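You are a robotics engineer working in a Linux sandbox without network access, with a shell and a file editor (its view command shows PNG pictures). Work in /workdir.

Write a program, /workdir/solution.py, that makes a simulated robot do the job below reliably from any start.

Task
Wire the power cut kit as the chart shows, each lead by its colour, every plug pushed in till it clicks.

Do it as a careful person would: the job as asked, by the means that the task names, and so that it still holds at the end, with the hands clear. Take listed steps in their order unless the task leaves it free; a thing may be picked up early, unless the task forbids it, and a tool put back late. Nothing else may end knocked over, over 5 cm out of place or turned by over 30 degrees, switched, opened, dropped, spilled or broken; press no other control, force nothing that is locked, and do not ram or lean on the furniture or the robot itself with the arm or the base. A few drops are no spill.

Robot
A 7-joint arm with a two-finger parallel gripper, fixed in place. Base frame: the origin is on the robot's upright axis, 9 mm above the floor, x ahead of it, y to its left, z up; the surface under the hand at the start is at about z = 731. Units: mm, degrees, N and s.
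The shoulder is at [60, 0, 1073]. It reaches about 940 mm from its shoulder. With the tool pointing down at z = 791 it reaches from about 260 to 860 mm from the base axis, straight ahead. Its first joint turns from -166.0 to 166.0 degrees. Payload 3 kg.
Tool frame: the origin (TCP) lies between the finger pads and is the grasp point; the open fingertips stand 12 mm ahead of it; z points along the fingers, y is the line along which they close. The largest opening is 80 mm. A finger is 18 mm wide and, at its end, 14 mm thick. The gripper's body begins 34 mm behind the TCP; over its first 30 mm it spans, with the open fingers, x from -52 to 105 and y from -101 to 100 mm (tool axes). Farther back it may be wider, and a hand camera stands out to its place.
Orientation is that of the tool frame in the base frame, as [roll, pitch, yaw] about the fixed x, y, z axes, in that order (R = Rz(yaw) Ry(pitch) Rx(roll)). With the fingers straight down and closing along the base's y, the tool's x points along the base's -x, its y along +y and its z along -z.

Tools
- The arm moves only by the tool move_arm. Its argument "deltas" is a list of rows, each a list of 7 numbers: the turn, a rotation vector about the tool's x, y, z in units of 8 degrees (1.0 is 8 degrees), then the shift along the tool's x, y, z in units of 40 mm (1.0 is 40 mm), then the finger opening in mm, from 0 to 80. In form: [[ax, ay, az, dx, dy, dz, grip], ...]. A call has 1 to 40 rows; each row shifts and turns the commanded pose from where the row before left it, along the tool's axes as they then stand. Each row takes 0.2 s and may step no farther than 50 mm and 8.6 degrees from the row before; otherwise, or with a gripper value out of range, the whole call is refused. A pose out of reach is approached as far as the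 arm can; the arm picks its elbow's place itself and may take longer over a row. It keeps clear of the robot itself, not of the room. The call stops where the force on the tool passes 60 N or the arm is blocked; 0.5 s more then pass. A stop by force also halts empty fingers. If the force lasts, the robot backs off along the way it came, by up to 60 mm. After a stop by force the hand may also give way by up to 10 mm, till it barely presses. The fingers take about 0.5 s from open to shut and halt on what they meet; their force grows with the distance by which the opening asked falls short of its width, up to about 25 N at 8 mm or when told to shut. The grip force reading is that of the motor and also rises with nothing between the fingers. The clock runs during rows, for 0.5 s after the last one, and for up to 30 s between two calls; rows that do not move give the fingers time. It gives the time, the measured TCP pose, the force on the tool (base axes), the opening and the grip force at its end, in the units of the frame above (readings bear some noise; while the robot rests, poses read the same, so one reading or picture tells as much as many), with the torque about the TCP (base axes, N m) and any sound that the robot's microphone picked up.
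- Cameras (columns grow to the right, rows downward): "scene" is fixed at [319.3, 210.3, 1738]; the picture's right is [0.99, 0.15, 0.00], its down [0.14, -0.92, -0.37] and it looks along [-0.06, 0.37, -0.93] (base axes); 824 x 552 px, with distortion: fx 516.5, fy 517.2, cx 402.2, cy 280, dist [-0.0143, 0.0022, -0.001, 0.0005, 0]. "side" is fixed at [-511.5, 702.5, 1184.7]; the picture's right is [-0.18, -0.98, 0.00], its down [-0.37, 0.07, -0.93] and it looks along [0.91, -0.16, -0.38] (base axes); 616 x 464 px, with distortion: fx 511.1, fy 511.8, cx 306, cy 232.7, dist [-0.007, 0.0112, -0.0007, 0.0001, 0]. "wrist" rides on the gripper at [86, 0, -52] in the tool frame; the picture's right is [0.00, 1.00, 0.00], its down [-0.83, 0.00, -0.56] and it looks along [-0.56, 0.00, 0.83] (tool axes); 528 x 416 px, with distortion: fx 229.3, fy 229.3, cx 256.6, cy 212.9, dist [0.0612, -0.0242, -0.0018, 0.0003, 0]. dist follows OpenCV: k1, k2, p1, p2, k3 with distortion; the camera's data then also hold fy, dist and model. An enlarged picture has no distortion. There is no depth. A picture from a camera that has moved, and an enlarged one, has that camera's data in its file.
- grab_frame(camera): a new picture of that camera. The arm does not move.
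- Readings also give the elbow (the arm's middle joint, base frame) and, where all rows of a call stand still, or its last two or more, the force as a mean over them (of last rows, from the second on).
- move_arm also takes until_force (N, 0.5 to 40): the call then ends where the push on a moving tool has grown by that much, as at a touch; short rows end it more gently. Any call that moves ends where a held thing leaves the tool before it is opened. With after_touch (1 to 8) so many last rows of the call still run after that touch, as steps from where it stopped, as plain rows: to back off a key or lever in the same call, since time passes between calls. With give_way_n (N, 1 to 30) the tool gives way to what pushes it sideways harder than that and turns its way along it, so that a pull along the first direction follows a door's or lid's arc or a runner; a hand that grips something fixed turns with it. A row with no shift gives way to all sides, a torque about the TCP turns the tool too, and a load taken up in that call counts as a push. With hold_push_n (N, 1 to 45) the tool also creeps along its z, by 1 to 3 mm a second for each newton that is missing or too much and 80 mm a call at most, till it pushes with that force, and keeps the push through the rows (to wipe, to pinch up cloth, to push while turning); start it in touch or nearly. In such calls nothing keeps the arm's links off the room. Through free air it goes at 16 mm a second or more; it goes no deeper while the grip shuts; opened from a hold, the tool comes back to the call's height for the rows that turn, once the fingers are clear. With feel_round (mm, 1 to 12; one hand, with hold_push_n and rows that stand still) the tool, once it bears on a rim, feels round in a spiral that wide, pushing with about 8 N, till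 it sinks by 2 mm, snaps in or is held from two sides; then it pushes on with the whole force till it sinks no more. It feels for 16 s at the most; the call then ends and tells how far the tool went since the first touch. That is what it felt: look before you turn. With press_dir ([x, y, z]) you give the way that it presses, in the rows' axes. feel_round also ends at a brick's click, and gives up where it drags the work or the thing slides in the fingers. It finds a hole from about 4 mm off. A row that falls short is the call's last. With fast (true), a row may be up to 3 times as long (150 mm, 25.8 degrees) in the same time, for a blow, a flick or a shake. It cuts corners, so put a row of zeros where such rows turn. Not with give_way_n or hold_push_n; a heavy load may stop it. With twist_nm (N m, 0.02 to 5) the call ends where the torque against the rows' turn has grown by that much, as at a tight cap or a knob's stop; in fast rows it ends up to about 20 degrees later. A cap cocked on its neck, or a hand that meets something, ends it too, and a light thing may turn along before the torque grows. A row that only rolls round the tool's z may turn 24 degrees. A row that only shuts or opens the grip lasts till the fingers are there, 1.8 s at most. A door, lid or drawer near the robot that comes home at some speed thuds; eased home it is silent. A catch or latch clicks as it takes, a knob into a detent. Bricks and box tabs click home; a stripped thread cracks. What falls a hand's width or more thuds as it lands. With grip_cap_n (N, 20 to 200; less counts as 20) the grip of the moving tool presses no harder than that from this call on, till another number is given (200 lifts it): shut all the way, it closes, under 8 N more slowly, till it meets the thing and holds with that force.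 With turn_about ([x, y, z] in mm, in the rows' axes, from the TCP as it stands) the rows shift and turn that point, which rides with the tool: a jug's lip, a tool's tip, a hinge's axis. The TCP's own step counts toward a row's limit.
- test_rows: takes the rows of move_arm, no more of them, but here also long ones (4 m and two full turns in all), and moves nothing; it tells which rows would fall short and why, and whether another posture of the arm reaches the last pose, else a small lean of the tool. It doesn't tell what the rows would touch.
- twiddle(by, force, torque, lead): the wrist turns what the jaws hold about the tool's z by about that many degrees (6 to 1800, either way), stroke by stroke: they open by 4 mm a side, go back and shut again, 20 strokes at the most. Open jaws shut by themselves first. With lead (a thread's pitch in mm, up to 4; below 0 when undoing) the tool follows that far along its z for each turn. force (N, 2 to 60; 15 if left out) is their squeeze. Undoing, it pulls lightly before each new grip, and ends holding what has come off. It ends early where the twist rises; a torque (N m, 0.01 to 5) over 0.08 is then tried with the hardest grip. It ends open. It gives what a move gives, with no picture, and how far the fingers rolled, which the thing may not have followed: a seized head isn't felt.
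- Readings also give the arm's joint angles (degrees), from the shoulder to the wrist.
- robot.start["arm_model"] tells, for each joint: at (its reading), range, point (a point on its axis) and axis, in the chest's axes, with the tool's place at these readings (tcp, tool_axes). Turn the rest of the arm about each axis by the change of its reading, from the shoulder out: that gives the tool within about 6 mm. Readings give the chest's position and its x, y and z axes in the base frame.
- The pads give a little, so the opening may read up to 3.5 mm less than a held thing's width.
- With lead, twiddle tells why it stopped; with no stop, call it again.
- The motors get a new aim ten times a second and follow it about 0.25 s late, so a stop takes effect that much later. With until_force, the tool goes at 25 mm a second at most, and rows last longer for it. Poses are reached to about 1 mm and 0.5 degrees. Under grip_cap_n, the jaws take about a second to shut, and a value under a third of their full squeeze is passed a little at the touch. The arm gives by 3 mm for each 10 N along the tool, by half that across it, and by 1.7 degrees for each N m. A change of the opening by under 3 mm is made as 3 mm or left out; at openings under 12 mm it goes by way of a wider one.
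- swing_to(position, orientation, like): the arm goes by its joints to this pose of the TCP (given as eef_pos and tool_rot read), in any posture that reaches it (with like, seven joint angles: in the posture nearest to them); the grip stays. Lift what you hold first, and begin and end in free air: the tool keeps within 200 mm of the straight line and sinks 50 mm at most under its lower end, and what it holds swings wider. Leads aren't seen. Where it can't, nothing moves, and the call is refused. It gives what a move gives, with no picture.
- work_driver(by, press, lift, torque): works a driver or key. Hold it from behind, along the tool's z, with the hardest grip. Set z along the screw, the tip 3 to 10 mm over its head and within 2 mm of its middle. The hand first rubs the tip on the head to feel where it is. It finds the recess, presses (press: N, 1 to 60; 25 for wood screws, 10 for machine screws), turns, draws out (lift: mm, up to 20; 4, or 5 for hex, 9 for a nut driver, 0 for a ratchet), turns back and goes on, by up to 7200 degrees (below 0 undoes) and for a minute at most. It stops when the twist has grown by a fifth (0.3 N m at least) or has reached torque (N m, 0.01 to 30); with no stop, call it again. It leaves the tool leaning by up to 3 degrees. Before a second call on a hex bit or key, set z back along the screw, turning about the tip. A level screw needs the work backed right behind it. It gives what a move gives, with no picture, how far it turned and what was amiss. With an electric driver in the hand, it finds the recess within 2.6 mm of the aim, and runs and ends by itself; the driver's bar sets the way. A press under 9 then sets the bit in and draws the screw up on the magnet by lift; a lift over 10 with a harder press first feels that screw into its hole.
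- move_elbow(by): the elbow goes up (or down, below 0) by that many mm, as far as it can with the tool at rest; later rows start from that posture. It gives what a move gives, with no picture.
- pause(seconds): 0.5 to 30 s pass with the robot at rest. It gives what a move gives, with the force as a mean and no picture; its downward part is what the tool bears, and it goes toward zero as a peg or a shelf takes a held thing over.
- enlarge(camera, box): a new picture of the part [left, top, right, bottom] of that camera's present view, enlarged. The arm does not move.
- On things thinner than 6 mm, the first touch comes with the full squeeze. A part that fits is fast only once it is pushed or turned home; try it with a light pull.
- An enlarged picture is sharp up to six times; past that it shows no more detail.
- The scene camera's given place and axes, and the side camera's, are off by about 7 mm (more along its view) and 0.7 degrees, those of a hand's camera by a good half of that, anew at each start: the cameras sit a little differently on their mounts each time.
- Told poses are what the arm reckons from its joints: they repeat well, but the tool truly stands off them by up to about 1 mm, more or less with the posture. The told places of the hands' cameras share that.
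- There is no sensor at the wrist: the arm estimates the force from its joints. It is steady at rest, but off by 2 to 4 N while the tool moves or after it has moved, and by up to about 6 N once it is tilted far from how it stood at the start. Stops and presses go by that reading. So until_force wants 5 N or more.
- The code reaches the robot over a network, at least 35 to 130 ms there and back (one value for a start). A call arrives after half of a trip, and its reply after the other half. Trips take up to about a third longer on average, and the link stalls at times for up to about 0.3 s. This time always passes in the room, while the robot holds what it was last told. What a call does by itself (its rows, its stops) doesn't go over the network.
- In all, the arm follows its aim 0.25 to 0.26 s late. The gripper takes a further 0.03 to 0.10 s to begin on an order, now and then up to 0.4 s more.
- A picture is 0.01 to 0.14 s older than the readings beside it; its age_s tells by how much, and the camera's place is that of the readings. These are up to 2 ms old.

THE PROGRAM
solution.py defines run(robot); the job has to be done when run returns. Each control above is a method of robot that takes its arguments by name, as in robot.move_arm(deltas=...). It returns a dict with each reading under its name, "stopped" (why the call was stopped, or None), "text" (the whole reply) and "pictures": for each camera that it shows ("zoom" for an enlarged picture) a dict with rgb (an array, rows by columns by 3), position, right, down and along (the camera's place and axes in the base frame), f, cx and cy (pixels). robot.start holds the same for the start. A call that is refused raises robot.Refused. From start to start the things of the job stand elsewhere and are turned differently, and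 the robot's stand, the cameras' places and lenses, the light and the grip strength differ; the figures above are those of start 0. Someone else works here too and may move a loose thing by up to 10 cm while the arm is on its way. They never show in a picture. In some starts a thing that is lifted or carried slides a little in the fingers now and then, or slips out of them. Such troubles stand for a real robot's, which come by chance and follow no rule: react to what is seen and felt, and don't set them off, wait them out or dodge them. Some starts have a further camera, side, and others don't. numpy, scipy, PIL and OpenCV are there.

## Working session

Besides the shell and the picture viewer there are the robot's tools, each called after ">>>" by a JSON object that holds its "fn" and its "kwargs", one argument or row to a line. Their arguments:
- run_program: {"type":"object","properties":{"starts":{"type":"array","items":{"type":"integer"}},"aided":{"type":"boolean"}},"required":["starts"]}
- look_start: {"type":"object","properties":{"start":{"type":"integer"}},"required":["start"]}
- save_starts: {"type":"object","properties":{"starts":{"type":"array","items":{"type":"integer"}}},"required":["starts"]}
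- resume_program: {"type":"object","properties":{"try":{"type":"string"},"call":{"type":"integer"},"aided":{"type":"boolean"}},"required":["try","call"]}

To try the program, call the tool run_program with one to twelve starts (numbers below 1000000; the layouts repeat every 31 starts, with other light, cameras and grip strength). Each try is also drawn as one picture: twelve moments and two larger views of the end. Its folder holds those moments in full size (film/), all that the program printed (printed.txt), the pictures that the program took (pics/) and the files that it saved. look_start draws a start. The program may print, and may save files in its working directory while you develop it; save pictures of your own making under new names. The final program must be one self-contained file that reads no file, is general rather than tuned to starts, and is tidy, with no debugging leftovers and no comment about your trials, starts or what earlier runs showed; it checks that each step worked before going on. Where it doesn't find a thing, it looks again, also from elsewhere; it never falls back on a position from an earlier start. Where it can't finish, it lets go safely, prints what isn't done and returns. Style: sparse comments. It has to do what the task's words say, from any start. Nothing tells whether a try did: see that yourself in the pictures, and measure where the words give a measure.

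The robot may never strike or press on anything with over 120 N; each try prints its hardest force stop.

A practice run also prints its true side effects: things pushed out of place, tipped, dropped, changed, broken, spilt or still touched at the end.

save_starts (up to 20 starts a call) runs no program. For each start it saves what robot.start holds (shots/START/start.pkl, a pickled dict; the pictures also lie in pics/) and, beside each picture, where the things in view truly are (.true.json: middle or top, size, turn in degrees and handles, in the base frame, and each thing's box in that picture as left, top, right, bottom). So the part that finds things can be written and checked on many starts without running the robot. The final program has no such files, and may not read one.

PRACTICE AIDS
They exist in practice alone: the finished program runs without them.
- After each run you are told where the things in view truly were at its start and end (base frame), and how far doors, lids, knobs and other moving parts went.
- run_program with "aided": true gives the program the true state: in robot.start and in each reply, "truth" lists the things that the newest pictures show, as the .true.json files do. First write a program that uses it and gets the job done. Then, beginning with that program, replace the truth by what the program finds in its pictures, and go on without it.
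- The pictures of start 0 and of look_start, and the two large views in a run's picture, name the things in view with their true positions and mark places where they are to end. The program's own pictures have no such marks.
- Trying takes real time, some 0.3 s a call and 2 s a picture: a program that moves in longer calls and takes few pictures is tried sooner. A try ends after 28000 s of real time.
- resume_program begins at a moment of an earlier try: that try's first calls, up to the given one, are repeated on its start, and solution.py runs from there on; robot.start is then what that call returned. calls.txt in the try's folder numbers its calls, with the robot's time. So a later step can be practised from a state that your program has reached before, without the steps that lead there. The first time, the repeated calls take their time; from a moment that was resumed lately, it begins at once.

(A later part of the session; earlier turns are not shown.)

View /workdir/runs/053_start557/film.png

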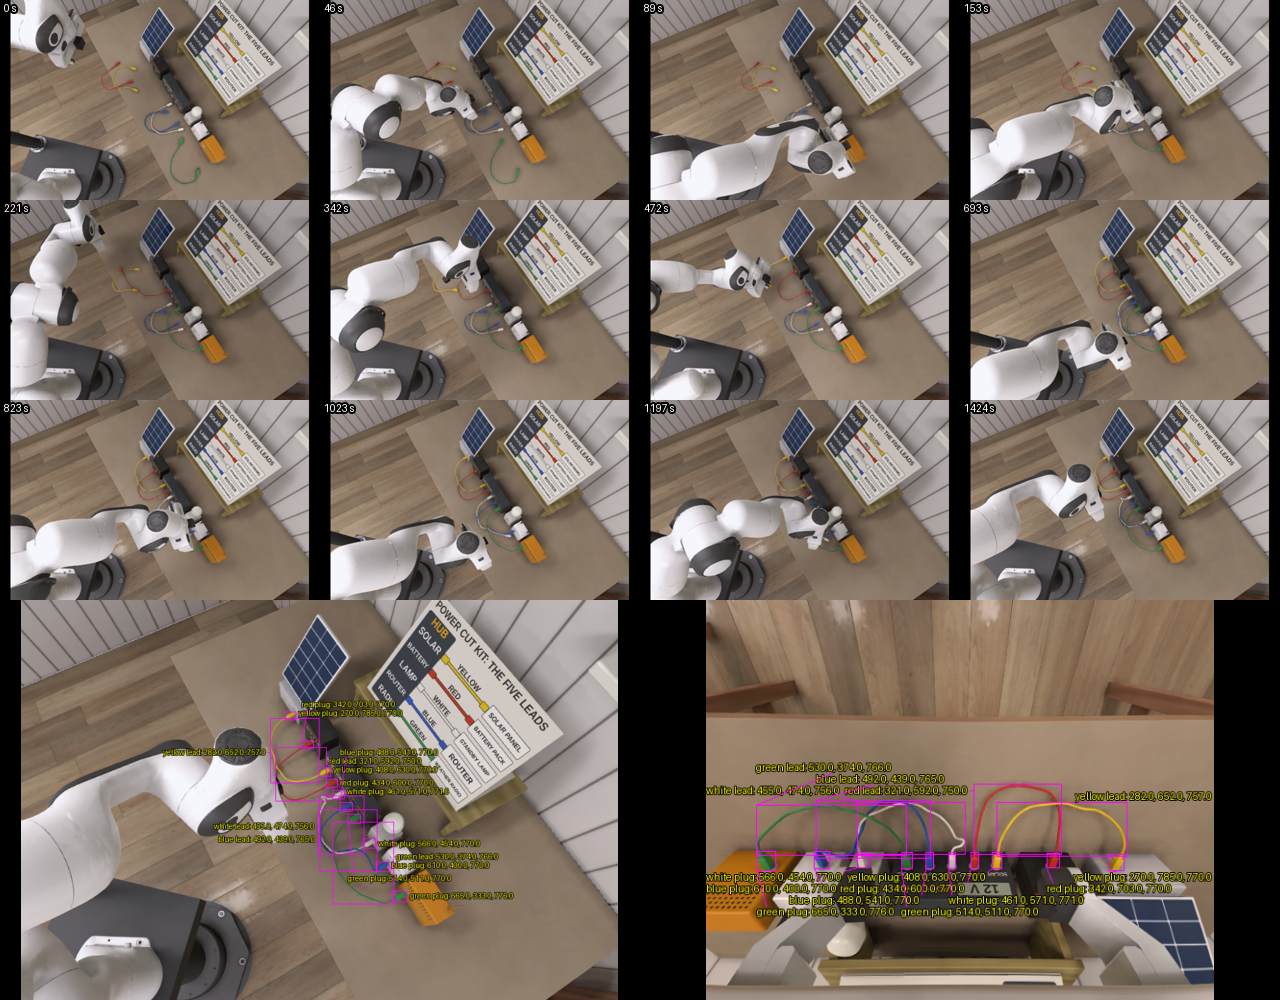

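```bash
cd /workdir && sed -n 1,420p solution.py
```

```text
"""Wires the power cut kit: five leads, each from its hub socket to its device.

Places are given in the kit's frame: the origin is on the table under the hub's middle
socket, x runs to the right along the devices' fronts, y into them and z up.
"""
from collections import Counter
from dataclasses import dataclass, replace
from functools import cached_property
from itertools import combinations, permutations

import cv2
import numpy as np
from scipy import ndimage
from scipy.optimize import least_squares
from scipy.sparse.csgraph import dijkstra
from scipy.spatial import cKDTree
from scipy.spatial.transform import Rotation

X, Y, Z = np.eye(3)

SOCKETS = ("solar panel", "battery pack", "hub solar", "hub battery", "hub lamp",
           "hub router", "hub radio", "standby lamp", "router", "weather radio")
# Each lead's left and right socket.
CHART = {
    "yellow": ("solar panel", "hub solar"),
    "red": ("battery pack", "hub battery"),
    "white": ("hub lamp", "standby lamp"),
    "blue": ("hub router", "router"),
    "green": ("hub radio", "weather radio"),
}
COLOURS = tuple(CHART)

ROUGH_TABLE = 740.0
SOCKET_HEIGHT = 39.0
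HUB_PITCH = 42.0
PAD_CORNER = np.array([8.8, 8.8, -5.0])
TABLE_EDGE = -215.0
PLUG_SIZE = (12.6, 25.0, 11.5)
TILT = 29.0
FINGER_DROP = 13.9
YAW_RANGE = (-110, 200)
HOVER = 85.0
CLEAR = 220.0
PARK = (0.0, -230.0, 250.0)
TOUCH = 6
GUARD = 9
SNAG = 14
PUSH = 34
HARDEST_PUSH = 44
STIFFNESS = 3.0
SAG = 1.3
# Where to try for a socket: toward the lead's other end, and upward.
SEARCH = ((0.4, 0.2), (0.7, 2.2), (1.7, 0), (0, -2.4), (-1.3, 0.5), (0.5, -4.8), (0, 4.8), (2.8, 1), (-2.8, 1))
# Pitch and yaw by which a plug that sticks halfway is rocked.
ROCKING = ((0, 0), (4, 0), (8, 0), (0, 0), (-4, 0), (-8, 0), (0, 3), (0, -3), (11, 0), (0, 0))
MOST_STEPS = 60
SHORTEST_CORD = 305.0
WIDE_PLUG = 14.2
WIDEST_PLUG = 18.0


class Trouble(Exception):
    """A step did not work."""


class Slip(Exception):
    """What was held has left the fingers."""


def unit(v):
    v = np.asarray(v, float)
    return v / np.maximum(np.linalg.norm(v, axis=-1, keepdims=True), 1e-9)


def norm(v):
    return np.linalg.norm(v, axis=-1)


def turn(axis, degrees):
    return Rotation.from_rotvec(np.multiply.outer(np.radians(degrees), axis)).as_matrix()


def wrap(degrees, period=360):
    return (degrees + period / 2) % period - period / 2


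def heading(v):
    return float(np.degrees(np.arctan2(-v[0], v[1])))


def hand(yaw=0.0, tilt=0.0, roll=0.0):
    """Tool axes facing y with the camera behind, the fingertips tilted forward."""
    return turn(Z, yaw) @ turn(Y, roll) @ turn(X, tilt) @ np.c_[-Y, -X, -Z]


def lattice(*steps):
    return np.stack(np.meshgrid(*steps, indexing="ij"), -1).reshape(-1, len(steps))


def meet(place, rays, axis, level):
    """Where rays from that place meet the plane on which that coordinate equals level."""
    return place + rays * ((level - place[axis]) / (rays[..., axis, None] + 1e-9))


def sample(image, uv, outside=0.0):
    uv = np.asarray(uv, np.float32)
    flat = uv.reshape(-1, 2)
    padded = np.pad(flat, ((0, 512 - len(flat) % 512), (0, 0))).reshape(-1, 512, 2)
    got = cv2.remap(image, padded, None, cv2.INTER_LINEAR, borderValue=(outside,) * 4)
    return got.reshape(-1, *image.shape[2:])[:len(flat)].reshape(uv.shape[:-1] + image.shape[2:])


class View:
    """A picture and the place it was taken from."""

    def __init__(self, picture):
        self.rgb = picture["rgb"]
        self.told_place = np.array(picture["position"], float)
        axes = np.c_[picture["right"], picture["down"], picture["along"]]
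        self.told_axes = Rotation.from_matrix(axes).as_matrix()
        self.place, self.axes = self.told_place, self.told_axes
        self.focal = np.array([picture["f"], picture.get("fy", picture["f"])], float)
        self.centre = np.array([picture["cx"], picture["cy"]], float)
        self.dist = np.array(picture.get("dist", np.zeros(5)), float)

    def settle(self, mount, origin, axes):
        """Corrects the pose by the mount's error and puts it into the given frame."""
        self.place = (self.told_place + self.told_axes @ mount[:3] - origin) @ axes
        self.axes = axes.T @ self.told_axes @ turn(mount[3:], 1)
        return self

    def project(self, points):
        q = (np.asarray(points) - self.place) @ self.axes
        depth = np.maximum(q[..., 2], 1.0)
        x, y = q[..., 0] / depth, q[..., 1] / depth
        k1, k2, p1, p2, k3 = self.dist
        r2 = np.minimum(x * x + y * y, 2.4)
        gain = 1 + r2 * (k1 + r2 * (k2 + r2 * k3))
        u = x * gain + 2 * p1 * x * y + p2 * (r2 + 2 * x * x)
        v = y * gain + 2 * p2 * x * y + p1 * (r2 + 2 * y * y)
        return np.stack([u, v], -1) * self.focal + self.centre

    def rays(self, uv):
        uv = np.asarray(uv, float)
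        plain = ((uv - self.centre) / self.focal).reshape(-1, 1, 2)
        q = cv2.undistortPoints(plain, np.eye(3), self.dist).reshape(uv.shape)
        return unit(q @ self.axes[:, :2].T + self.axes[:, 2])

    def hit(self, uv, axis, level):
        return meet(self.place, self.rays(uv), axis, level)

    def shows(self, uv, margin=0):
        return np.all((uv >= margin) & (uv <= np.array(self.rgb.shape[1::-1]) - 1 - margin), -1)


class Arm:
    """The robot, driven in a frame of choice."""

    def __init__(self, robot):
        self.robot = robot
        self.origin, self.axes = np.zeros(3), np.eye(3)
        self.mount = np.zeros(6)
        self.grip = 80.0
        self.reading = robot.start
        self.clicks = self.pops = 0
        self.aim = self.pose
        self.wide = View(robot.start["pictures"]["wrist"])
        self.mountings = []
        self.note_mounting(self.wide)

    def note_mounting(self, view):
        axes = self.axes @ self.pose[1]
        self.mountings.append(np.c_[axes.T @ view.told_axes,
                                    (view.told_place - self.reading["eef_pos"]) @ axes])

    def camera(self, place=np.zeros(3), axes=np.eye(3), mount=None):
        """The wrist camera as it would stand with the tool at that pose."""
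        mean = np.mean(self.mountings, 0)
        self.wide.told_place, self.wide.told_axes = place + axes @ mean[:, 3], axes @ mean[:, :3]
        return self.wide.settle(self.mount if mount is None else mount, np.zeros(3), np.eye(3))

    def reframe(self, origin, axes):
        self.aim = (self.aim[0] - origin) @ axes, axes.T @ self.aim[1]
        self.origin, self.axes = self.origin + self.axes @ origin, self.axes @ axes

    @property
    def pose(self):
        axes = Rotation.from_euler("xyz", self.reading["tool_rot"], degrees=True).as_matrix()
        return (np.array(self.reading["eef_pos"]) - self.origin) @ self.axes, self.axes.T @ axes

    @property
    def force(self):
        return np.array(self.reading["force"]) @ self.axes

    @property
    def opening(self):
        return self.reading["opening"]

    def send(self, rows, **options):
        self.reading = self.robot.move_arm(deltas=rows, **options)
        sounds = " ".join(line for line in self.reading["text"].splitlines() if line.startswith("heard"))
        self.clicks += "snap" in sounds or "click" in sounds
        self.pops += sounds.count("pop")

    def rows(self, poses, step=40.0, swing=8.0):
        rows, (place, axes) = [], self.aim
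        for goal, goal_axes in poses:
            spin = Rotation.from_matrix(axes.T @ goal_axes).as_rotvec(degrees=True)
            shift = np.asarray(goal, float) - place
            n = int(max(norm(shift) / step, norm(spin) / swing)) + 1
            for i in range(n):
                local = shift @ (axes @ turn(spin, i / n))
                rows.append([float(v) for v in (*spin / n / 8, *local / n / 40, self.grip)])
            place, axes = place + shift, goal_axes
        return rows

    def move(self, *poses, step=40.0, swing=8.0, **options):
        """Goes through the poses in straight lines; False if the arm was stopped or fell short."""
        rows = self.rows(poses, step, swing)
        for i in range(0, len(rows), 40):
            self.send(rows[i:i + 40], **options)
            if self.reading["stopped"] or self.fell_short:
                self.aim = self.pose
                return False
        self.aim = np.asarray(poses[-1][0], float), poses[-1][1]
        if norm(self.force) < 6 and norm(self.aim[0] - self.pose[0]) > 3:
            self.aim = self.pose
        return True

    @property
    def fell_short(self):
        return "out of reach" in self.reading["text"]

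    def shift(self, by, **options):
        return self.move((self.aim[0] + by, self.aim[1]), **options)

    def from_base(self, place):
        return (place + self.origin @ self.axes) * [1, 1, 0]

    def reaches(self, poses):
        """Whether the arm can follow these poses without ending at full stretch."""
        place, axes = poses[-1]
        rows = self.rows(poses + [(place + 20 * unit(self.from_base(place)), axes)], 99, 40)[:40]
        return "every row is in reach" in self.robot.test_rows(deltas=rows)["text"]

    @property
    def joints(self):
        return self.reading["joint angles"]

    def joint_axis(self, index):
        model, spin = self.robot.start["arm_model"], np.eye(3)
        for axis, at, angle in zip(model["axis"][:index], model["at"], self.joints):
            spin = spin @ turn(np.array(axis), angle - at)
        return spin @ model["axis"][index] @ self.axes

    @property
    def wrist_awry(self):
        return abs(self.joints[4]) > 80 or self.joints[5] < -3

    def right_wrist(self):
        """Turns the tool about its TCP till the wrist is well away from flipping over."""
        for _ in range(12):
            (place, axes), (roll, bend) = self.aim, self.joints[4:6]
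            spin = turn(self.joint_axis(5), 10) if bend < 3 else turn(self.joint_axis(4), -25 * np.sign(roll))
            lean = Rotation.from_rotvec(np.cross(axes[:, 2], spin @ axes[:, 2])).as_matrix()
            if not self.move((place, lean @ axes), until_force=SNAG) or not self.wrist_awry:
                return

    @property
    def wound_up(self):
        return abs(self.joints[2]) > 65 or abs(self.joints[4]) > 120

    def unwind(self):
        """Takes the twist out of the arm, ending at the same upright tool pose."""
        like = list(self.robot.start["joint angles"])
        bearing = heading(self.reading["eef_pos"])
        like[0] = bearing + 90
        like[6] = wrap(bearing - heading(self.axes @ self.pose[1][:, 1]) + 135) - 45
        try:
            self.reading = self.robot.swing_to(position=self.reading["eef_pos"],
                                               orientation=self.reading["tool_rot"], like=like)
        except self.robot.Refused:
            print("the arm could not change its posture")
        self.aim = self.pose

    def settle(self, place, axes):
        """Goes to a pose in free air, and corrects what is left over."""
        self.move((place, axes), step=8)
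        for _ in range(2):
            self.aim = (place + self.pose[0]) / 2, Rotation.from_matrix([axes, self.pose[1]]).mean().as_matrix()
            self.move((place, axes), step=8)

    def ease(self):
        """Takes a push along y off."""
        for _ in range(4):
            if self.force[1] < -6:
                self.shift(0.2 * (self.force[1] + 2) * Y)

        self.grip = float(np.clip(opening, 0, 80))
        self.send([[0, 0, 0, 0, 0, 0, self.grip]])

    def look(self, at=None, zoom=1.0):
        """A wrist picture, whole or enlarged about a point."""
        if at is None:
            view = View(self.robot.grab_frame(camera="wrist")["pictures"]["wrist"])
            self.note_mounting(view)
        else:
            size = np.array(self.wide.rgb.shape[1::-1])
            half = size / zoom / 2
            middle = np.clip(self.camera(*self.pose).project(at), half, size - half)
            box = [int(v) for v in (*(middle - half), *(middle + half))]
            view = View(self.robot.enlarge(camera="wrist", box=box)["pictures"]["zoom"])
        return view.settle(self.mount, self.origin, self.axes)


# ---------------------------------------------------------------- finding the sockets

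def log_grey(view):
    return np.log(view.rgb.astype(np.float32).mean(2) + 12)


def find_holes(view, radii=(1.3, 1.8, 2.5, 3.5, 5.0)):
    """Pixels and strengths of dark spots that are paler all round."""
    grey = log_grey(view)
    size = grey.shape[::-1]
    best = np.zeros_like(grey)
    for r in radii:
        soft = cv2.GaussianBlur(grey, (0, 0), 0.4 * r)
        for wide, high in ((2.1, 1.7), (2.7, 1.6)):
            ring = [cv2.warpAffine(soft, np.float32([[1, 0, wide * r * np.cos(a)],
                                                     [0, 1, high * r * np.sin(a)]]), size)
                    for a in np.arange(8) * np.pi / 4]
            best = np.maximum(best, np.min(ring, 0) - soft)
    v, u = np.nonzero((best == cv2.dilate(best, np.ones((7, 7)))) & (best > 0.12))
    order = np.argsort(-best[v, u])[:150]
    return np.c_[u, v][order].astype(float), best[v, u][order]


def find_hub(view, level):
    """The hub's five sockets from left to right, if they are at about that height."""
    uv, strength = find_holes(view)
    if len(uv) < 4:
        return None
    spots, grey = view.hit(uv, 2, level), log_grey(view)
    tree = cKDTree(spots)
    best, found = 0.0, None
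    for i, j in tree.query_pairs(3.5 * HUB_PITCH):
        if np.cross(spots[j] - spots[i], spots[i] - view.place)[2] < 0:
            i, j = j, i
        pitch = (spots[j] - spots[i]) / 3
        row = spots[i] + np.arange(5)[:, None] * pitch
        off, index = tree.query(row[:4])
        if norm(pitch) < 0.85 * HUB_PITCH or off.max() > 6:
            continue
        rings = sample(grey, view.project(row - 6 * Z))
        between = sample(grey, view.project(row[:4] + pitch / 2))
        score = strength[index].min()
        if rings.min() - np.median(between) > 0.25 and score > best:
            best, found = score, row
    return found


def hole_centre(view, near):
    """The pixel at the middle of the socket's hole near that point, or None."""
    grey = view.rgb.astype(np.float32).mean(2)
    steps = np.arange(-48, 49) / 4
    grid = near + steps[None, :, None] * X + steps[:, None, None] * Z
    uv = view.project(grid)
    if not view.shows(uv).all():
        return None
    patch = cv2.GaussianBlur(sample(grey, uv), (0, 0), 1.0)
    close = norm(grid - near) < 4.5
    seed = np.unravel_index(np.where(close, cv2.GaussianBlur(patch, (0, 0), 5), 999).argmin(), close.shape)
    dark, pale = patch[seed], np.percentile(patch[norm(grid - grid[seed]) < 8], 70)
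    labels, _ = ndimage.label(patch < dark + 0.4 * (pale - dark))
    hole = grid[labels == labels[seed]]
    width, _, height = np.ptp(hole, axis=0)
    if pale < 1.4 * dark + 5 or not (4 < width < 15.5 and 2.2 < height < 8.5):
        return None
    return view.project(hole.mean(0))


def triangulate(sightings):
    """The point that the (view, pixel) pairs look at."""
    across = [np.eye(3) - np.outer(view.rays(uv), view.rays(uv)) for view, uv in sightings]
    return np.linalg.solve(sum(across), sum(a @ view.place for a, (view, _) in zip(across, sightings)))


def row_frame(points):
    """Axes with x along the points, which are ordered from left to right."""
    along = np.linalg.svd((points - points.mean(0)) * [1, 1, 0])[2][0]
    along *= np.sign(along @ (points[-1] - points[0]))
    return np.c_[along, np.cross(Z, along), Z]


def pad_corners(grey, camera, opening):
    """Each open pad's rear outer corner, as (place on the tool, pixel)."""
    corners = (PAD_CORNER + Y * opening / 2) * [[1, -1, 1], [1, 1, 1]]

    def match(corner, pixels):
        score = 0
        for run in (12 * Z, -14 * X):
            line = camera.project(corner + np.linspace(0.2, 1, 10)[:, None] * run)
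            out = unit((line[-1] - line[0])[::-1] * [1, -1])
            out *= 1.2 * np.sign(out[0] * corner[1])
            edge = pixels[:, None] + line - camera.project(corner)
            step = sample(grey, edge + out) - sample(grey, edge - out)
            score = score + np.sqrt(np.maximum(step, 0)).sum(1)
        return score

    across, fine = np.arange(-10, 10.1, 0.4), np.arange(-2.5, 2.51, 0.05)
    shifts = lattice(across, across, np.arange(-16, 16.1)) @ camera.axes.T
    shift = shifts[sum(match(c, camera.project(c + shifts)) for c in corners).argmax()]
    tries = [camera.project(c + shift) + lattice(fine, fine) for c in corners]
    return [(c, t[match(c, t).argmax()]) for c, t in zip(corners, tries)]


def adjust(arm, tracks, pads):
    """Solves for the wrist camera's mounting error and the tracked points together."""
```

>>> {"fn": "run_program", "kwargs": {
  "starts": [562,563,564,565,566,567,568,569,570,571,572,573]
}}

```text
start 562: the program ran to its end; ended at 819 s after 546 calls; force stops 0; side effects: none; picture: runs/054_start562/film.png
truly, at the start (base frame, mm): yellow lead middle [323.0, 467.0, 753.0]; yellow plug middle [311.0, 600.0, 754.0], turned -38.0 degrees; yellow plug middle [458.0, 449.0, 754.0], turned -66.0 degrees; red lead middle [249.0, 565.0, 751.0]; red plug middle [240.0, 676.0, 754.0], turned -29.0 degrees; red plug middle [348.0, 616.0, 754.0], turned -29.0 degrees; white lead middle [462.0, 345.0, 751.0]; white plug middle [534.0, 430.0, 754.0], turned -74.0 degrees; white plug middle [568.0, 311.0, 754.0], turned -74.0 degrees; blue lead middle [514.0, 393.0, 752.0]; blue plug middle [520.0, 520.0, 754.0], turned -30.0 degrees; blue plug middle [643.0, 379.0, 754.0], turned -69.0 degrees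; green lead middle [747.0, 27.0, 751.0]; green plug middle [708.0, 133.0, 754.0], turned 1.0 degrees; green plug middle [799.0, 105.0, 754.0], turned 4.0 degrees
truly, at the end (base frame, mm): yellow lead middle [430.0, 544.0, 770.0]; yellow plug middle [422.0, 677.0, 787.0], turned -50.0 degrees; yellow plug middle [555.0, 518.0, 787.0], turned -50.0 degrees; red lead middle [468.0, 483.0, 768.0]; red plug middle [491.0, 593.0, 787.0], turned -50.0 degrees; red plug middle [581.0, 488.0, 787.0], turned -50.0 degrees; white lead middle [591.0, 342.0, 768.0]; white plug middle [607.0, 458.0, 787.0], turned -50.0 degrees; white plug middle [709.0, 338.0, 787.0], turned -50.0 degrees; blue lead middle [629.0, 304.0, 768.0]; blue plug middle [632.0, 427.0, 787.0], turned -49.0 degrees; blue plug middle [753.0, 286.0, 787.0], turned -50.0 degrees; green lead middle [679.0, 259.0, 777.0]; green plug middle [658.0, 396.0, 787.0], turned -49.0 degrees; green plug middle [811.0, 215.0, 787.0], turned -51.0 degrees
All ten plugs have clicked home.

start 563: the program ran to its end; ended at 819 s after 515 calls; force stops 0; side effects: none; picture: runs/054_start563/film.png
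truly, at the start (base frame, mm): yellow lead middle [327.0, 373.0, 743.0]; yellow plug middle [329.0, 468.0, 746.0], turned -52.0 degrees; yellow plug middle [465.0, 388.0, 746.0], turned -75.0 degrees; red lead middle [204.0, 687.0, 743.0]; red plug middle [287.0, 791.0, 746.0], turned -60.0 degrees; red plug middle [296.0, 637.0, 746.0], turned -74.0 degrees; white lead middle [504.0, 233.0, 743.0]; white plug middle [577.0, 300.0, 746.0], turned -74.0 degrees; white plug middle [588.0, 265.0, 746.0], turned -44.0 degrees; blue lead middle [455.0, 325.0, 743.0]; blue plug middle [406.0, 417.0, 747.0], turned -34.0 degrees; blue plug middle [528.0, 411.0, 746.0], turned -2.0 degrees; green lead middle [588.0, 89.0, 743.0]; green plug middle [634.0, 196.0, 746.0], turned -58.0 degrees; green plug middle [710.0, 49.0, 746.0], turned -84.0 degrees
truly, at the end (base frame, mm): yellow lead middle [352.0, 551.0, 765.0]; yellow plug middle [353.0, 681.0, 780.0], turned -51.0 degrees; yellow plug middle [479.0, 524.0, 780.0], turned -52.0 degrees; red lead middle [420.0, 471.0, 783.0]; red plug middle [420.0, 598.0, 780.0], turned -51.0 degrees; red plug middle [506.0, 492.0, 780.0], turned -51.0 degrees; white lead middle [527.0, 337.0, 760.0]; white plug middle [532.0, 459.0, 780.0], turned -51.0 degrees; white plug middle [630.0, 337.0, 780.0], turned -51.0 degrees; blue lead middle [552.0, 300.0, 761.0]; blue plug middle [558.0, 426.0, 780.0], turned -51.0 degrees; blue plug middle [673.0, 284.0, 780.0], turned -51.0 degrees; green lead middle [597.0, 255.0, 764.0]; green plug middle [585.0, 393.0, 780.0], turned -49.0 degrees; green plug middle [726.0, 212.0, 782.0], turned -53.0 degrees
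All ten plugs have clicked home.

start 564: the program ran to its end; ended at 725 s after 475 calls; force stops 0; side effects: none; picture: runs/054_start564/film.png
truly, at the start (base frame, mm): yellow lead middle [380.0, 336.0, 733.0]; yellow plug middle [344.0, 442.0, 737.0], turned -11.0 degrees; yellow plug middle [491.0, 398.0, 737.0], turned -30.0 degrees; red lead middle [171.0, 671.0, 733.0]; red plug middle [251.0, 673.0, 737.0], turned -129.0 degrees; red plug middle [268.0, 633.0, 737.0], turned -90.0 degrees; white lead middle [475.0, 164.0, 730.0]; white plug middle [469.0, 267.0, 737.0], turned -37.0 degrees; white plug middle [595.0, 206.0, 737.0], turned -48.0 degrees; blue lead middle [470.0, 365.0, 735.0]; blue plug middle [453.0, 504.0, 737.0], turned -14.0 degrees; blue plug middle [585.0, 353.0, 737.0], turned -36.0 degrees; green lead middle [664.0, 26.0, 734.0]; green plug middle [640.0, 138.0, 737.0], turned -8.0 degrees; green plug middle [737.0, 96.0, 737.0], turned -10.0 degrees
truly, at the end (base frame, mm): yellow lead middle [370.0, 559.0, 752.0]; yellow plug middle [376.0, 685.0, 769.0], turned -52.0 degrees; yellow plug middle [499.0, 522.0, 770.0], turned -53.0 degrees; red lead middle [412.0, 488.0, 750.0]; red plug middle [440.0, 599.0, 770.0], turned -53.0 degrees; red plug middle [523.0, 490.0, 769.0], turned -53.0 degrees; white lead middle [526.0, 341.0, 753.0]; white plug middle [548.0, 457.0, 769.0], turned -52.0 degrees; white plug middle [644.0, 333.0, 770.0], turned -53.0 degrees; blue lead middle [561.0, 307.0, 754.0]; blue plug middle [573.0, 425.0, 769.0], turned -52.0 degrees; blue plug middle [685.0, 278.0, 769.0], turned -53.0 degrees; green lead middle [605.0, 254.0, 761.0]; green plug middle [598.0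, 392.0, 770.0], turned -52.0 degrees; green plug middle [734.0, 204.0, 774.0], turned -53.0 degrees
All ten plugs have clicked home.

start 565: the program ran to its end; ended at 871 s after 550 calls; force stops 0; side effects: none; picture: runs/054_start565/film.png
truly, at the start (base frame, mm): yellow lead middle [151.0, 614.0, 751.0]; yellow plug middle [212.0, 719.0, 750.0], turned -58.0 degrees; yellow plug middle [245.0, 570.0, 750.0], turned -108.0 degrees; red lead middle [133.0, 627.0, 749.0]; red plug middle [143.0, 723.0, 750.0], turned -62.0 degrees; red plug middle [255.0, 652.0, 750.0], turned -40.0 degrees; white lead middle [509.0, 381.0, 749.0]; white plug middle [495.0, 509.0, 750.0], turned -7.0 degrees; white plug middle [625.0, 392.0, 750.0], turned -69.0 degrees; blue lead middle [313.0, 529.0, 747.0]; blue plug middle [314.0, 626.0, 750.0], turned -40.0 degrees; blue plug middle [423.0, 580.0, 750.0], turned -43.0 degrees; green lead middle [525.0, 323.0, 748.0]; green plug middle [538.0, 426.0, 750.0], turned -60.0 degrees; green plug middle [652.0, 331.0, 750.0], turned -55.0 degrees
truly, at the end (base frame, mm): yellow lead middle [261.0, 659.0, 771.0]; yellow plug middle [214.0, 785.0, 782.0], turned -33.0 degrees; yellow plug middle [386.0, 667.0, 782.0], turned -34.0 degrees; red lead middle [311.0, 610.0, 762.0]; red plug middle [304.0, 723.0, 782.0], turned -33.0 degrees; red plug middle [419.0, 646.0, 781.0], turned -34.0 degrees; white lead middle [472.0, 507.0, 766.0]; white plug middle [452.0, 624.0, 782.0], turned -33.0 degrees; white plug middle [583.0, 538.0, 782.0], turned -34.0 degrees; blue lead middle [515.0, 482.0, 768.0]; blue plug middle [485.0, 602.0, 782.0], turned -34.0 degrees; blue plug middle [640.0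, 499.0, 782.0], turned -34.0 degrees; green lead middle [576.0, 454.0, 769.0]; green plug middle [518.0, 580.0, 782.0], turned -33.0 degrees; green plug middle [715.0, 447.0, 782.0], turned -36.0 degrees
All ten plugs have clicked home.

start 566: the program ran to its end; ended at 881 s after 596 calls; force stops 0; side effects: none; picture: runs/054_start566/film.png
truly, at the start (base frame, mm): yellow lead middle [176.0, 581.0, 750.0]; yellow plug middle [209.0, 697.0, 753.0], turned -36.0 degrees; yellow plug middle [263.0, 599.0, 753.0], turned -21.0 degrees; red lead middle [133.0, 713.0, 750.0]; red plug middle [136.0, 832.0, 753.0], turned -17.0 degrees; red plug middle [233.0, 745.0, 753.0], turned -36.0 degrees; white lead middle [352.0, 384.0, 749.0]; white plug middle [404.0, 497.0, 753.0], turned -52.0 degrees; white plug middle [450.0, 364.0, 753.0], turned -35.0 degrees; blue lead middle [382.0, 447.0, 751.0]; blue plug middle [336.0, 564.0, 753.0], turned -11.0 degrees; blue plug middle [510.0, 482.0, 753.0], turned -48.0 degrees; green lead middle [559.0, 224.0, 750.0]; green plug middle [539.0, 344.0, 753.0], turned -25.0 degrees; green plug middle [663.0, 266.0, 753.0], turned -25.0 degrees
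truly, at the end (base frame, mm): yellow lead middle [264.0, 648.0, 767.0]; yellow plug middle [241.0, 776.0, 784.0], turned -42.0 degrees; yellow plug middle [395.0, 635.0, 784.0], turned -42.0 degrees; red lead middle [311.0, 592.0, 765.0]; red plug middle [321.0, 701.0, 784.0], turned -42.0 degrees; red plug middle [425.0, 609.0, 784.0], turned -42.0 degrees; white lead middle [450.0, 470.0, 766.0]; white plug middle [454.0, 583.0, 784.0], turned -42.0 degrees; white plug middle [572.0, 479.0, 784.0], turned -42.0 degrees; blue lead middle [497.0, 433.0, 766.0]; blue plug middle [483.0, 557.0, 784.0], turned -41.0 degrees; blue plug middle [623.0, 433.0, 784.0], turned -42.0 degrees; green lead middle [549.0, 394.0, 780.0]; green plug middle [512.0, 531.0, 784.0], turned -42.0 degrees; green plug middle [684.0, 369.0, 789.0], turned -43.0 degrees
the lead slipped out of the fingers
the plug has jammed, or slid in the fingers
All ten plugs have clicked home.

start 567: the program ran to its end; ended at 697 s after 467 calls; force stops 0; side effects: none; picture: runs/054_start567/film.png
truly, at the start (base frame, mm): yellow lead middle [189.0, 642.0, 744.0]; yellow plug middle [212.0, 779.0, 747.0], turned -24.0 degrees; yellow plug middle [298.0, 620.0, 747.0], turned -51.0 degrees; red lead middle [51.0, 701.0, 744.0]; red plug middle [72.0, 810.0, 747.0], turned -22.0 degrees; red plug middle [137.0, 745.0, 747.0], turned -36.0 degrees; white lead middle [411.0, 441.0, 745.0]; white plug middle [388.0, 551.0, 747.0], turned -16.0 degrees; white plug middle [483.0, 513.0, 747.0], turned -8.0 degrees; blue lead middle [328.0, 448.0, 744.0]; blue plug middle [347.0, 547.0, 747.0], turned -46.0 degrees; blue plug middle [441.0, 482.0, 747.0], turned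 -45.0 degrees; green lead middle [538.0, 333.0, 744.0]; green plug middle [579.0, 403.0, 747.0], turned -83.0 degrees; green plug middle [664.0, 335.0, 747.0], turned -67.0 degrees
truly, at the end (base frame, mm): yellow lead middle [237.0, 668.0, 763.0]; yellow plug middle [217.0, 794.0, 781.0], turned -41.0 degrees; yellow plug middle [368.0, 661.0, 781.0], turned -42.0 degrees; red lead middle [287.0, 614.0, 760.0]; red plug middle [297.0, 724.0, 781.0], turned -41.0 degrees; red plug middle [399.0, 633.0, 781.0], turned -41.0 degrees; white lead middle [446.0, 479.0, 764.0]; white plug middle [431.0, 606.0, 781.0], turned -41.0 degrees; white plug middle [549.0, 502.0, 781.0], turned -40.0 degrees; blue lead middle [468.0, 461.0, 766.0]; blue plug middle [462.0, 578.0, 781.0], turned -41.0 degrees; blue plug middle [600.0, 457.0, 781.0], turned -42.0 degrees; green lead middle [532.0, 418.0, 771.0]; green plug middle [493.0, 551.0, 781.0], turned -41.0 degrees; green plug middle [668.0, 396.0, 780.0], turned -42.0 degrees
All ten plugs have clicked home.

start 568: the program ran to its end; ended at 739 s after 496 calls; force stops 0; side effects: none; picture: runs/054_start568/film.png
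truly, at the start (base frame, mm): yellow lead middle [450.0, 437.0, 748.0]; yellow plug middle [506.0, 534.0, 750.0], turned -64.0 degrees; yellow plug middle [561.0, 423.0, 750.0], turned -65.0 degrees; red lead middle [339.0, 476.0, 746.0]; red plug middle [333.0, 572.0, 750.0], turned -41.0 degrees; red plug middle [412.0, 550.0, 750.0], turned -8.0 degrees; white lead middle [558.0, 226.0, 747.0]; white plug middle [565.0, 336.0, 750.0], turned -28.0 degrees; white plug middle [618.0, 289.0, 750.0], turned -6.0 degrees; blue lead middle [496.0, 415.0, 747.0]; blue plug middle [544.0, 516.0, 750.0], turned -58.0 degrees; blue plug middle [608.0, 409.0, 750.0], turned -61.0 degrees; green lead middle [681.0, 112.0, 747.0]; green plug middle [734.0, 217.0, 750.0], turned -64.0 degrees; green plug middle [797.0, 74.0, 751.0], turned -75.0 degrees
truly, at the end (base frame, mm): yellow lead middle [448.0, 560.0, 769.0]; yellow plug middle [448.0, 690.0, 783.0], turned -51.0 degrees; yellow plug middle [574.0, 530.0, 784.0], turned -52.0 degrees; red lead middle [488.0, 494.0, 766.0]; red plug middle [514.0, 606.0, 784.0], turned -51.0 degrees; red plug middle [600.0, 498.0, 783.0], turned -51.0 degrees; white lead middle [607.0, 350.0, 764.0]; white plug middle [626.0, 467.0, 783.0], turned -51.0 degrees; white plug middle [724.0, 344.0, 783.0], turned -51.0 degrees; blue lead middle [642.0, 309.0, 770.0]; blue plug middle [651.0, 435.0, 784.0], turned -51.0 degrees; blue plug middle [767.0, 291.0, 783.0], turned -51.0 degrees; green lead middle [688.0, 264.0, 772.0]; green plug middle [677.0, 402.0, 783.0], turned -50.0 degrees; green plug middle [818.0, 219.0, 786.0], turned -54.0 degrees
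All ten plugs have clicked home.

start 569: the program ran to its end; ended at 722 s after 466 calls; force stops 0; side effects: none; picture: runs/054_start569/film.png
truly, at the start (base frame, mm): yellow lead middle [429.0, 371.0, 747.0]; yellow plug middle [399.0, 464.0, 750.0], turned -33.0 degrees; yellow plug middle [544.0, 440.0, 750.0], turned -37.0 degrees; red lead middle [360.0, 530.0, 747.0]; red plug middle [344.0, 647.0, 750.0], turned -40.0 degrees; red plug middle [495.0, 541.0, 750.0], turned -55.0 degrees; white lead middle [574.0, 268.0, 748.0]; white plug middle [658.0, 334.0, 750.0], turned -105.0 degrees; white plug middle [666.0, 223.0, 750.0], turned -58.0 degrees; blue lead middle [534.0, 234.0, 747.0]; blue plug middle [482.0, 329.0, 750.0], turned 3.0 degrees; blue plug middle [618.0, 320.0, 750.0], turned -6.0 degrees; green lead middle [747.0, 21.0, 747.0]; green plug middle [762.0, 137.0, 750.0], turned -47.0 degrees; green plug middle [876.0, 14.0, 751.0], turned -61.0 degrees
truly, at the end (base frame, mm): yellow lead middle [464.0, 480.0, 770.0]; yellow plug middle [476.0, 610.0, 784.0], turned -56.0 degrees; yellow plug middle [589.0, 441.0, 784.0], turned -56.0 degrees; red lead middle [500.0, 412.0, 768.0]; red plug middle [536.0, 520.0, 784.0], turned -56.0 degrees; red plug middle [612.0, 407.0, 784.0], turned -56.0 degrees; white lead middle [615.0, 254.0, 764.0]; white plug middle [635.0, 372.0, 783.0], turned -56.0 degrees; white plug middle [723.0, 242.0, 784.0], turned -56.0 degrees; blue lead middle [636.0, 220.0, 767.0]; blue plug middle [658.0, 338.0, 784.0], turned -56.0 degrees; blue plug middle [760.0, 186.0, 784.0], turned -56.0 degrees; green lead middle [679.0, 166.0, 771.0]; green plug middle [681.0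, 303.0, 784.0], turned -55.0 degrees; green plug middle [805.0, 110.0, 787.0], turned -60.0 degrees
All ten plugs have clicked home.

start 570: the program ran to its end; ended at 871 s after 572 calls; force stops 0; side effects: none; picture: runs/054_start570/film.png
truly, at the start (base frame, mm): yellow lead middle [261.0, 519.0, 735.0]; yellow plug middle [320.0, 585.0, 737.0], turned -79.0 degrees; yellow plug middle [373.0, 525.0, 738.0], turned -68.0 degrees; red lead middle [268.0, 674.0, 734.0]; red plug middle [268.0, 801.0, 737.0], turned -24.0 degrees; red plug middle [362.0, 703.0, 737.0], turned -26.0 degrees; white lead middle [462.0, 326.0, 734.0]; white plug middle [480.0, 456.0, 737.0], turned -33.0 degrees; white plug middle [548.0, 337.0, 737.0], turned -7.0 degrees; blue lead middle [371.0, 503.0, 734.0]; blue plug middle [376.0, 614.0, 737.0], turned -36.0 degrees; blue plug middle [476.0, 541.0, 737.0], turned -36.0 degrees; green lead middle [578.0, 250.0, 734.0]; green plug middle [657.0, 325.0, 737.0], turned -106.0 degrees; green plug middle [676.0, 196.0, 737.0], turned -79.0 degrees
truly, at the end (base frame, mm): yellow lead middle [335.0, 632.0, 755.0]; yellow plug middle [322.0, 763.0, 769.0], turned -45.0 degrees; yellow plug middle [464.0, 613.0, 770.0], turned -48.0 degrees; red lead middle [378.0, 573.0, 752.0]; red plug middle [396.0, 683.0, 770.0], turned -46.0 degrees; red plug middle [492.0, 584.0, 769.0], turned -46.0 degrees; white lead middle [508.0, 442.0, 750.0]; white plug middle [520.0, 555.0, 769.0], turned -46.0 degrees; white plug middle [629.0, 443.0, 769.0], turned -45.0 degrees; blue lead middle [551.0, 406.0, 751.0]; blue plug middle [547.0, 527.0, 769.0], turned -46.0 degrees; blue plug middle [677.0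, 394.0, 770.0], turned -46.0 degrees; green lead middle [607.0, 358.0, 756.0]; green plug middle [575.0, 497.0, 769.0], turned -42.0 degrees; green plug middle [738.0, 327.0, 770.0], turned -49.0 degrees
All ten plugs have clicked home.

start 571: the program ran to its end; ended at 695 s after 463 calls; force stops 0; side effects: none; picture: runs/054_start571/film.png
truly, at the start (base frame, mm): yellow lead middle [193.0, 514.0, 742.0]; yellow plug middle [193.0, 604.0, 745.0], turned -42.0 degrees; yellow plug middle [297.0, 572.0, 745.0], turned -56.0 degrees; red lead middle [-8.0, 684.0, 742.0]; red plug middle [91.0, 726.0, 745.0], turned -92.0 degrees; red plug middle [62.0, 692.0, 745.0], turned -45.0 degrees; white lead middle [303.0, 364.0, 738.0]; white plug middle [359.0, 467.0, 746.0], turned -47.0 degrees; white plug middle [395.0, 367.0, 745.0], turned -42.0 degrees; blue lead middle [364.0, 452.0, 742.0]; blue plug middle [405.0, 543.0, 745.0], turned -61.0 degrees; blue plug middle [447.0, 484.0, 745.0], turned -4.0 degrees; green lead middle [557.0, 300.0, 742.0]; green plug middle [568.0, 421.0, 745.0], turned -33.0 degrees; green plug middle [649.0, 330.0, 745.0], turned -26.0 degrees
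truly, at the end (base frame, mm): yellow lead middle [248.0, 599.0, 761.0]; yellow plug middle [209.0, 726.0, 777.0], turned -35.0 degrees; yellow plug middle [377.0, 602.0, 777.0], turned -36.0 degrees; red lead middle [303.0, 547.0, 759.0]; red plug middle [297.0, 660.0, 777.0], turned -35.0 degrees; red plug middle [410.0, 580.0, 777.0], turned -35.0 degrees; white lead middle [454.0, 442.0, 759.0]; white plug middle [442.0, 557.0, 777.0], turned -35.0 degrees; white plug middle [570.0, 467.0, 777.0], turned -35.0 degrees; blue lead middle [498.0, 415.0, 762.0]; blue plug middle [474.0, 534.0, 777.0], turned -35.0 degrees; blue plug middle [626.0, 427.0, 777.0], turned -35.0 degrees; green lead middle [561.0, 384.0, 763.0]; green plug middle [506.0, 511.0, 777.0], turned -34.0 degrees; green plug middle [699.0, 372.0, 777.0], turned -37.0 degrees
All ten plugs have clicked home.

start 572: the program ran to its end; ended at 905 s after 609 calls; force stops 0; side effects: none; picture: runs/054_start572/film.png
truly, at the start (base frame, mm): yellow lead middle [278.0, 366.0, 735.0]; yellow plug middle [205.0, 461.0, 739.0], turned 24.0 degrees; yellow plug middle [355.0, 454.0, 740.0], turned -14.0 degrees; red lead middle [101.0, 567.0, 736.0]; red plug middle [147.0, 684.0, 739.0], turned -42.0 degrees; red plug middle [174.0, 589.0, 739.0], turned -19.0 degrees; white lead middle [389.0, 374.0, 736.0]; white plug middle [463.0, 491.0, 739.0], turned -38.0 degrees; white plug middle [476.0, 326.0, 739.0], turned -74.0 degrees; blue lead middle [302.0, 429.0, 736.0]; blue plug middle [284.0, 539.0, 739.0], turned -24.0 degrees; blue plug middle [397.0, 489.0, 739.0], turned -26.0 degrees; green lead middle [436.0, 276.0, 737.0]; green plug middle [477.0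, 376.0, 739.0], turned -65.0 degrees; green plug middle [555.0, 263.0, 739.0], turned -64.0 degrees
truly, at the end (base frame, mm): yellow lead middle [189.0, 587.0, 761.0]; yellow plug middle [141.0, 715.0, 772.0], turned -31.0 degrees; yellow plug middle [311.0, 607.0, 773.0], turned -33.0 degrees; red lead middle [225.0, 569.0, 755.0]; red plug middle [231.0, 658.0, 773.0], turned -32.0 degrees; red plug middle [346.0, 584.0, 773.0], turned -33.0 degrees; white lead middle [400.0, 451.0, 755.0]; white plug middle [381.0, 562.0, 773.0], turned -32.0 degrees; white plug middle [514.0, 478.0, 773.0], turned -33.0 degrees; blue lead middle [439.0, 427.0, 756.0]; blue plug middle [416.0, 539.0, 773.0], turned -33.0 degrees; blue plug middle [570.0, 441.0, 773.0], turned -35.0 degrees; green lead middle [513.0, 392.0, 759.0]; green plug middle [452.0, 517.0, 773.0], turned -31.0 degrees; green plug middle [650.0, 393.0, 771.0], turned -34.0 degrees
the fingers met something
the lead caught on something
All ten plugs have clicked home.

start 573: the program ran to its end; ended at 1009 s after 670 calls; force stops 0; side effects: none; picture: runs/054_start573/film.png
truly, at the start (base frame, mm): yellow lead middle [280.0, 541.0, 738.0]; yellow plug middle [369.0, 609.0, 741.0], turned -86.0 degrees; yellow plug middle [375.0, 484.0, 740.0], turned -86.0 degrees; red lead middle [240.0, 611.0, 738.0]; red plug middle [243.0, 720.0, 740.0], turned -36.0 degrees; red plug middle [347.0, 651.0, 740.0], turned -37.0 degrees; white lead middle [569.0, 200.0, 737.0]; white plug middle [556.0, 309.0, 740.0], turned -22.0 degrees; white plug middle [658.0, 261.0, 740.0], turned -7.0 degrees; blue lead middle [465.0, 429.0, 737.0]; blue plug middle [471.0, 526.0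, 740.0], turned -60.0 degrees; blue plug middle [601.0, 430.0, 740.0], turned -82.0 degrees; green lead middle [630.0, 64.0, 736.0]; green plug middle [690.0, 152.0, 740.0], turned -57.0 degrees; green plug middle [716.0, 90.0, 741.0], turned -63.0 degrees
truly, at the end (base frame, mm): yellow lead middle [379.0, 580.0, 757.0]; yellow plug middle [371.0, 712.0, 772.0], turned -50.0 degrees; yellow plug middle [505.0, 554.0, 772.0], turned -49.0 degrees; red lead middle [417.0, 522.0, 752.0]; red plug middle [441.0, 628.0, 771.0], turned -50.0 degrees; red plug middle [531.0, 523.0, 772.0], turned -49.0 degrees; white lead middle [554.0, 368.0, 754.0]; white plug middle [557.0, 493.0, 772.0], turned -48.0 degrees; white plug middle [660.0, 375.0, 772.0], turned -49.0 degrees; blue lead middle [575.0, 346.0, 756.0]; blue plug middle [583.0, 463.0, 772.0], turned -49.0 degrees; blue plug middle [704.0, 323.0, 772.0], turned -50.0 degrees; green lead middle [627.0, 294.0, 762.0]; green plug middle [609.0, 433.0, 772.0], turned -49.0 degrees; green plug middle [758.0, 251.0, 776.0], turned -50.0 degrees
All ten plugs have clicked home.
```

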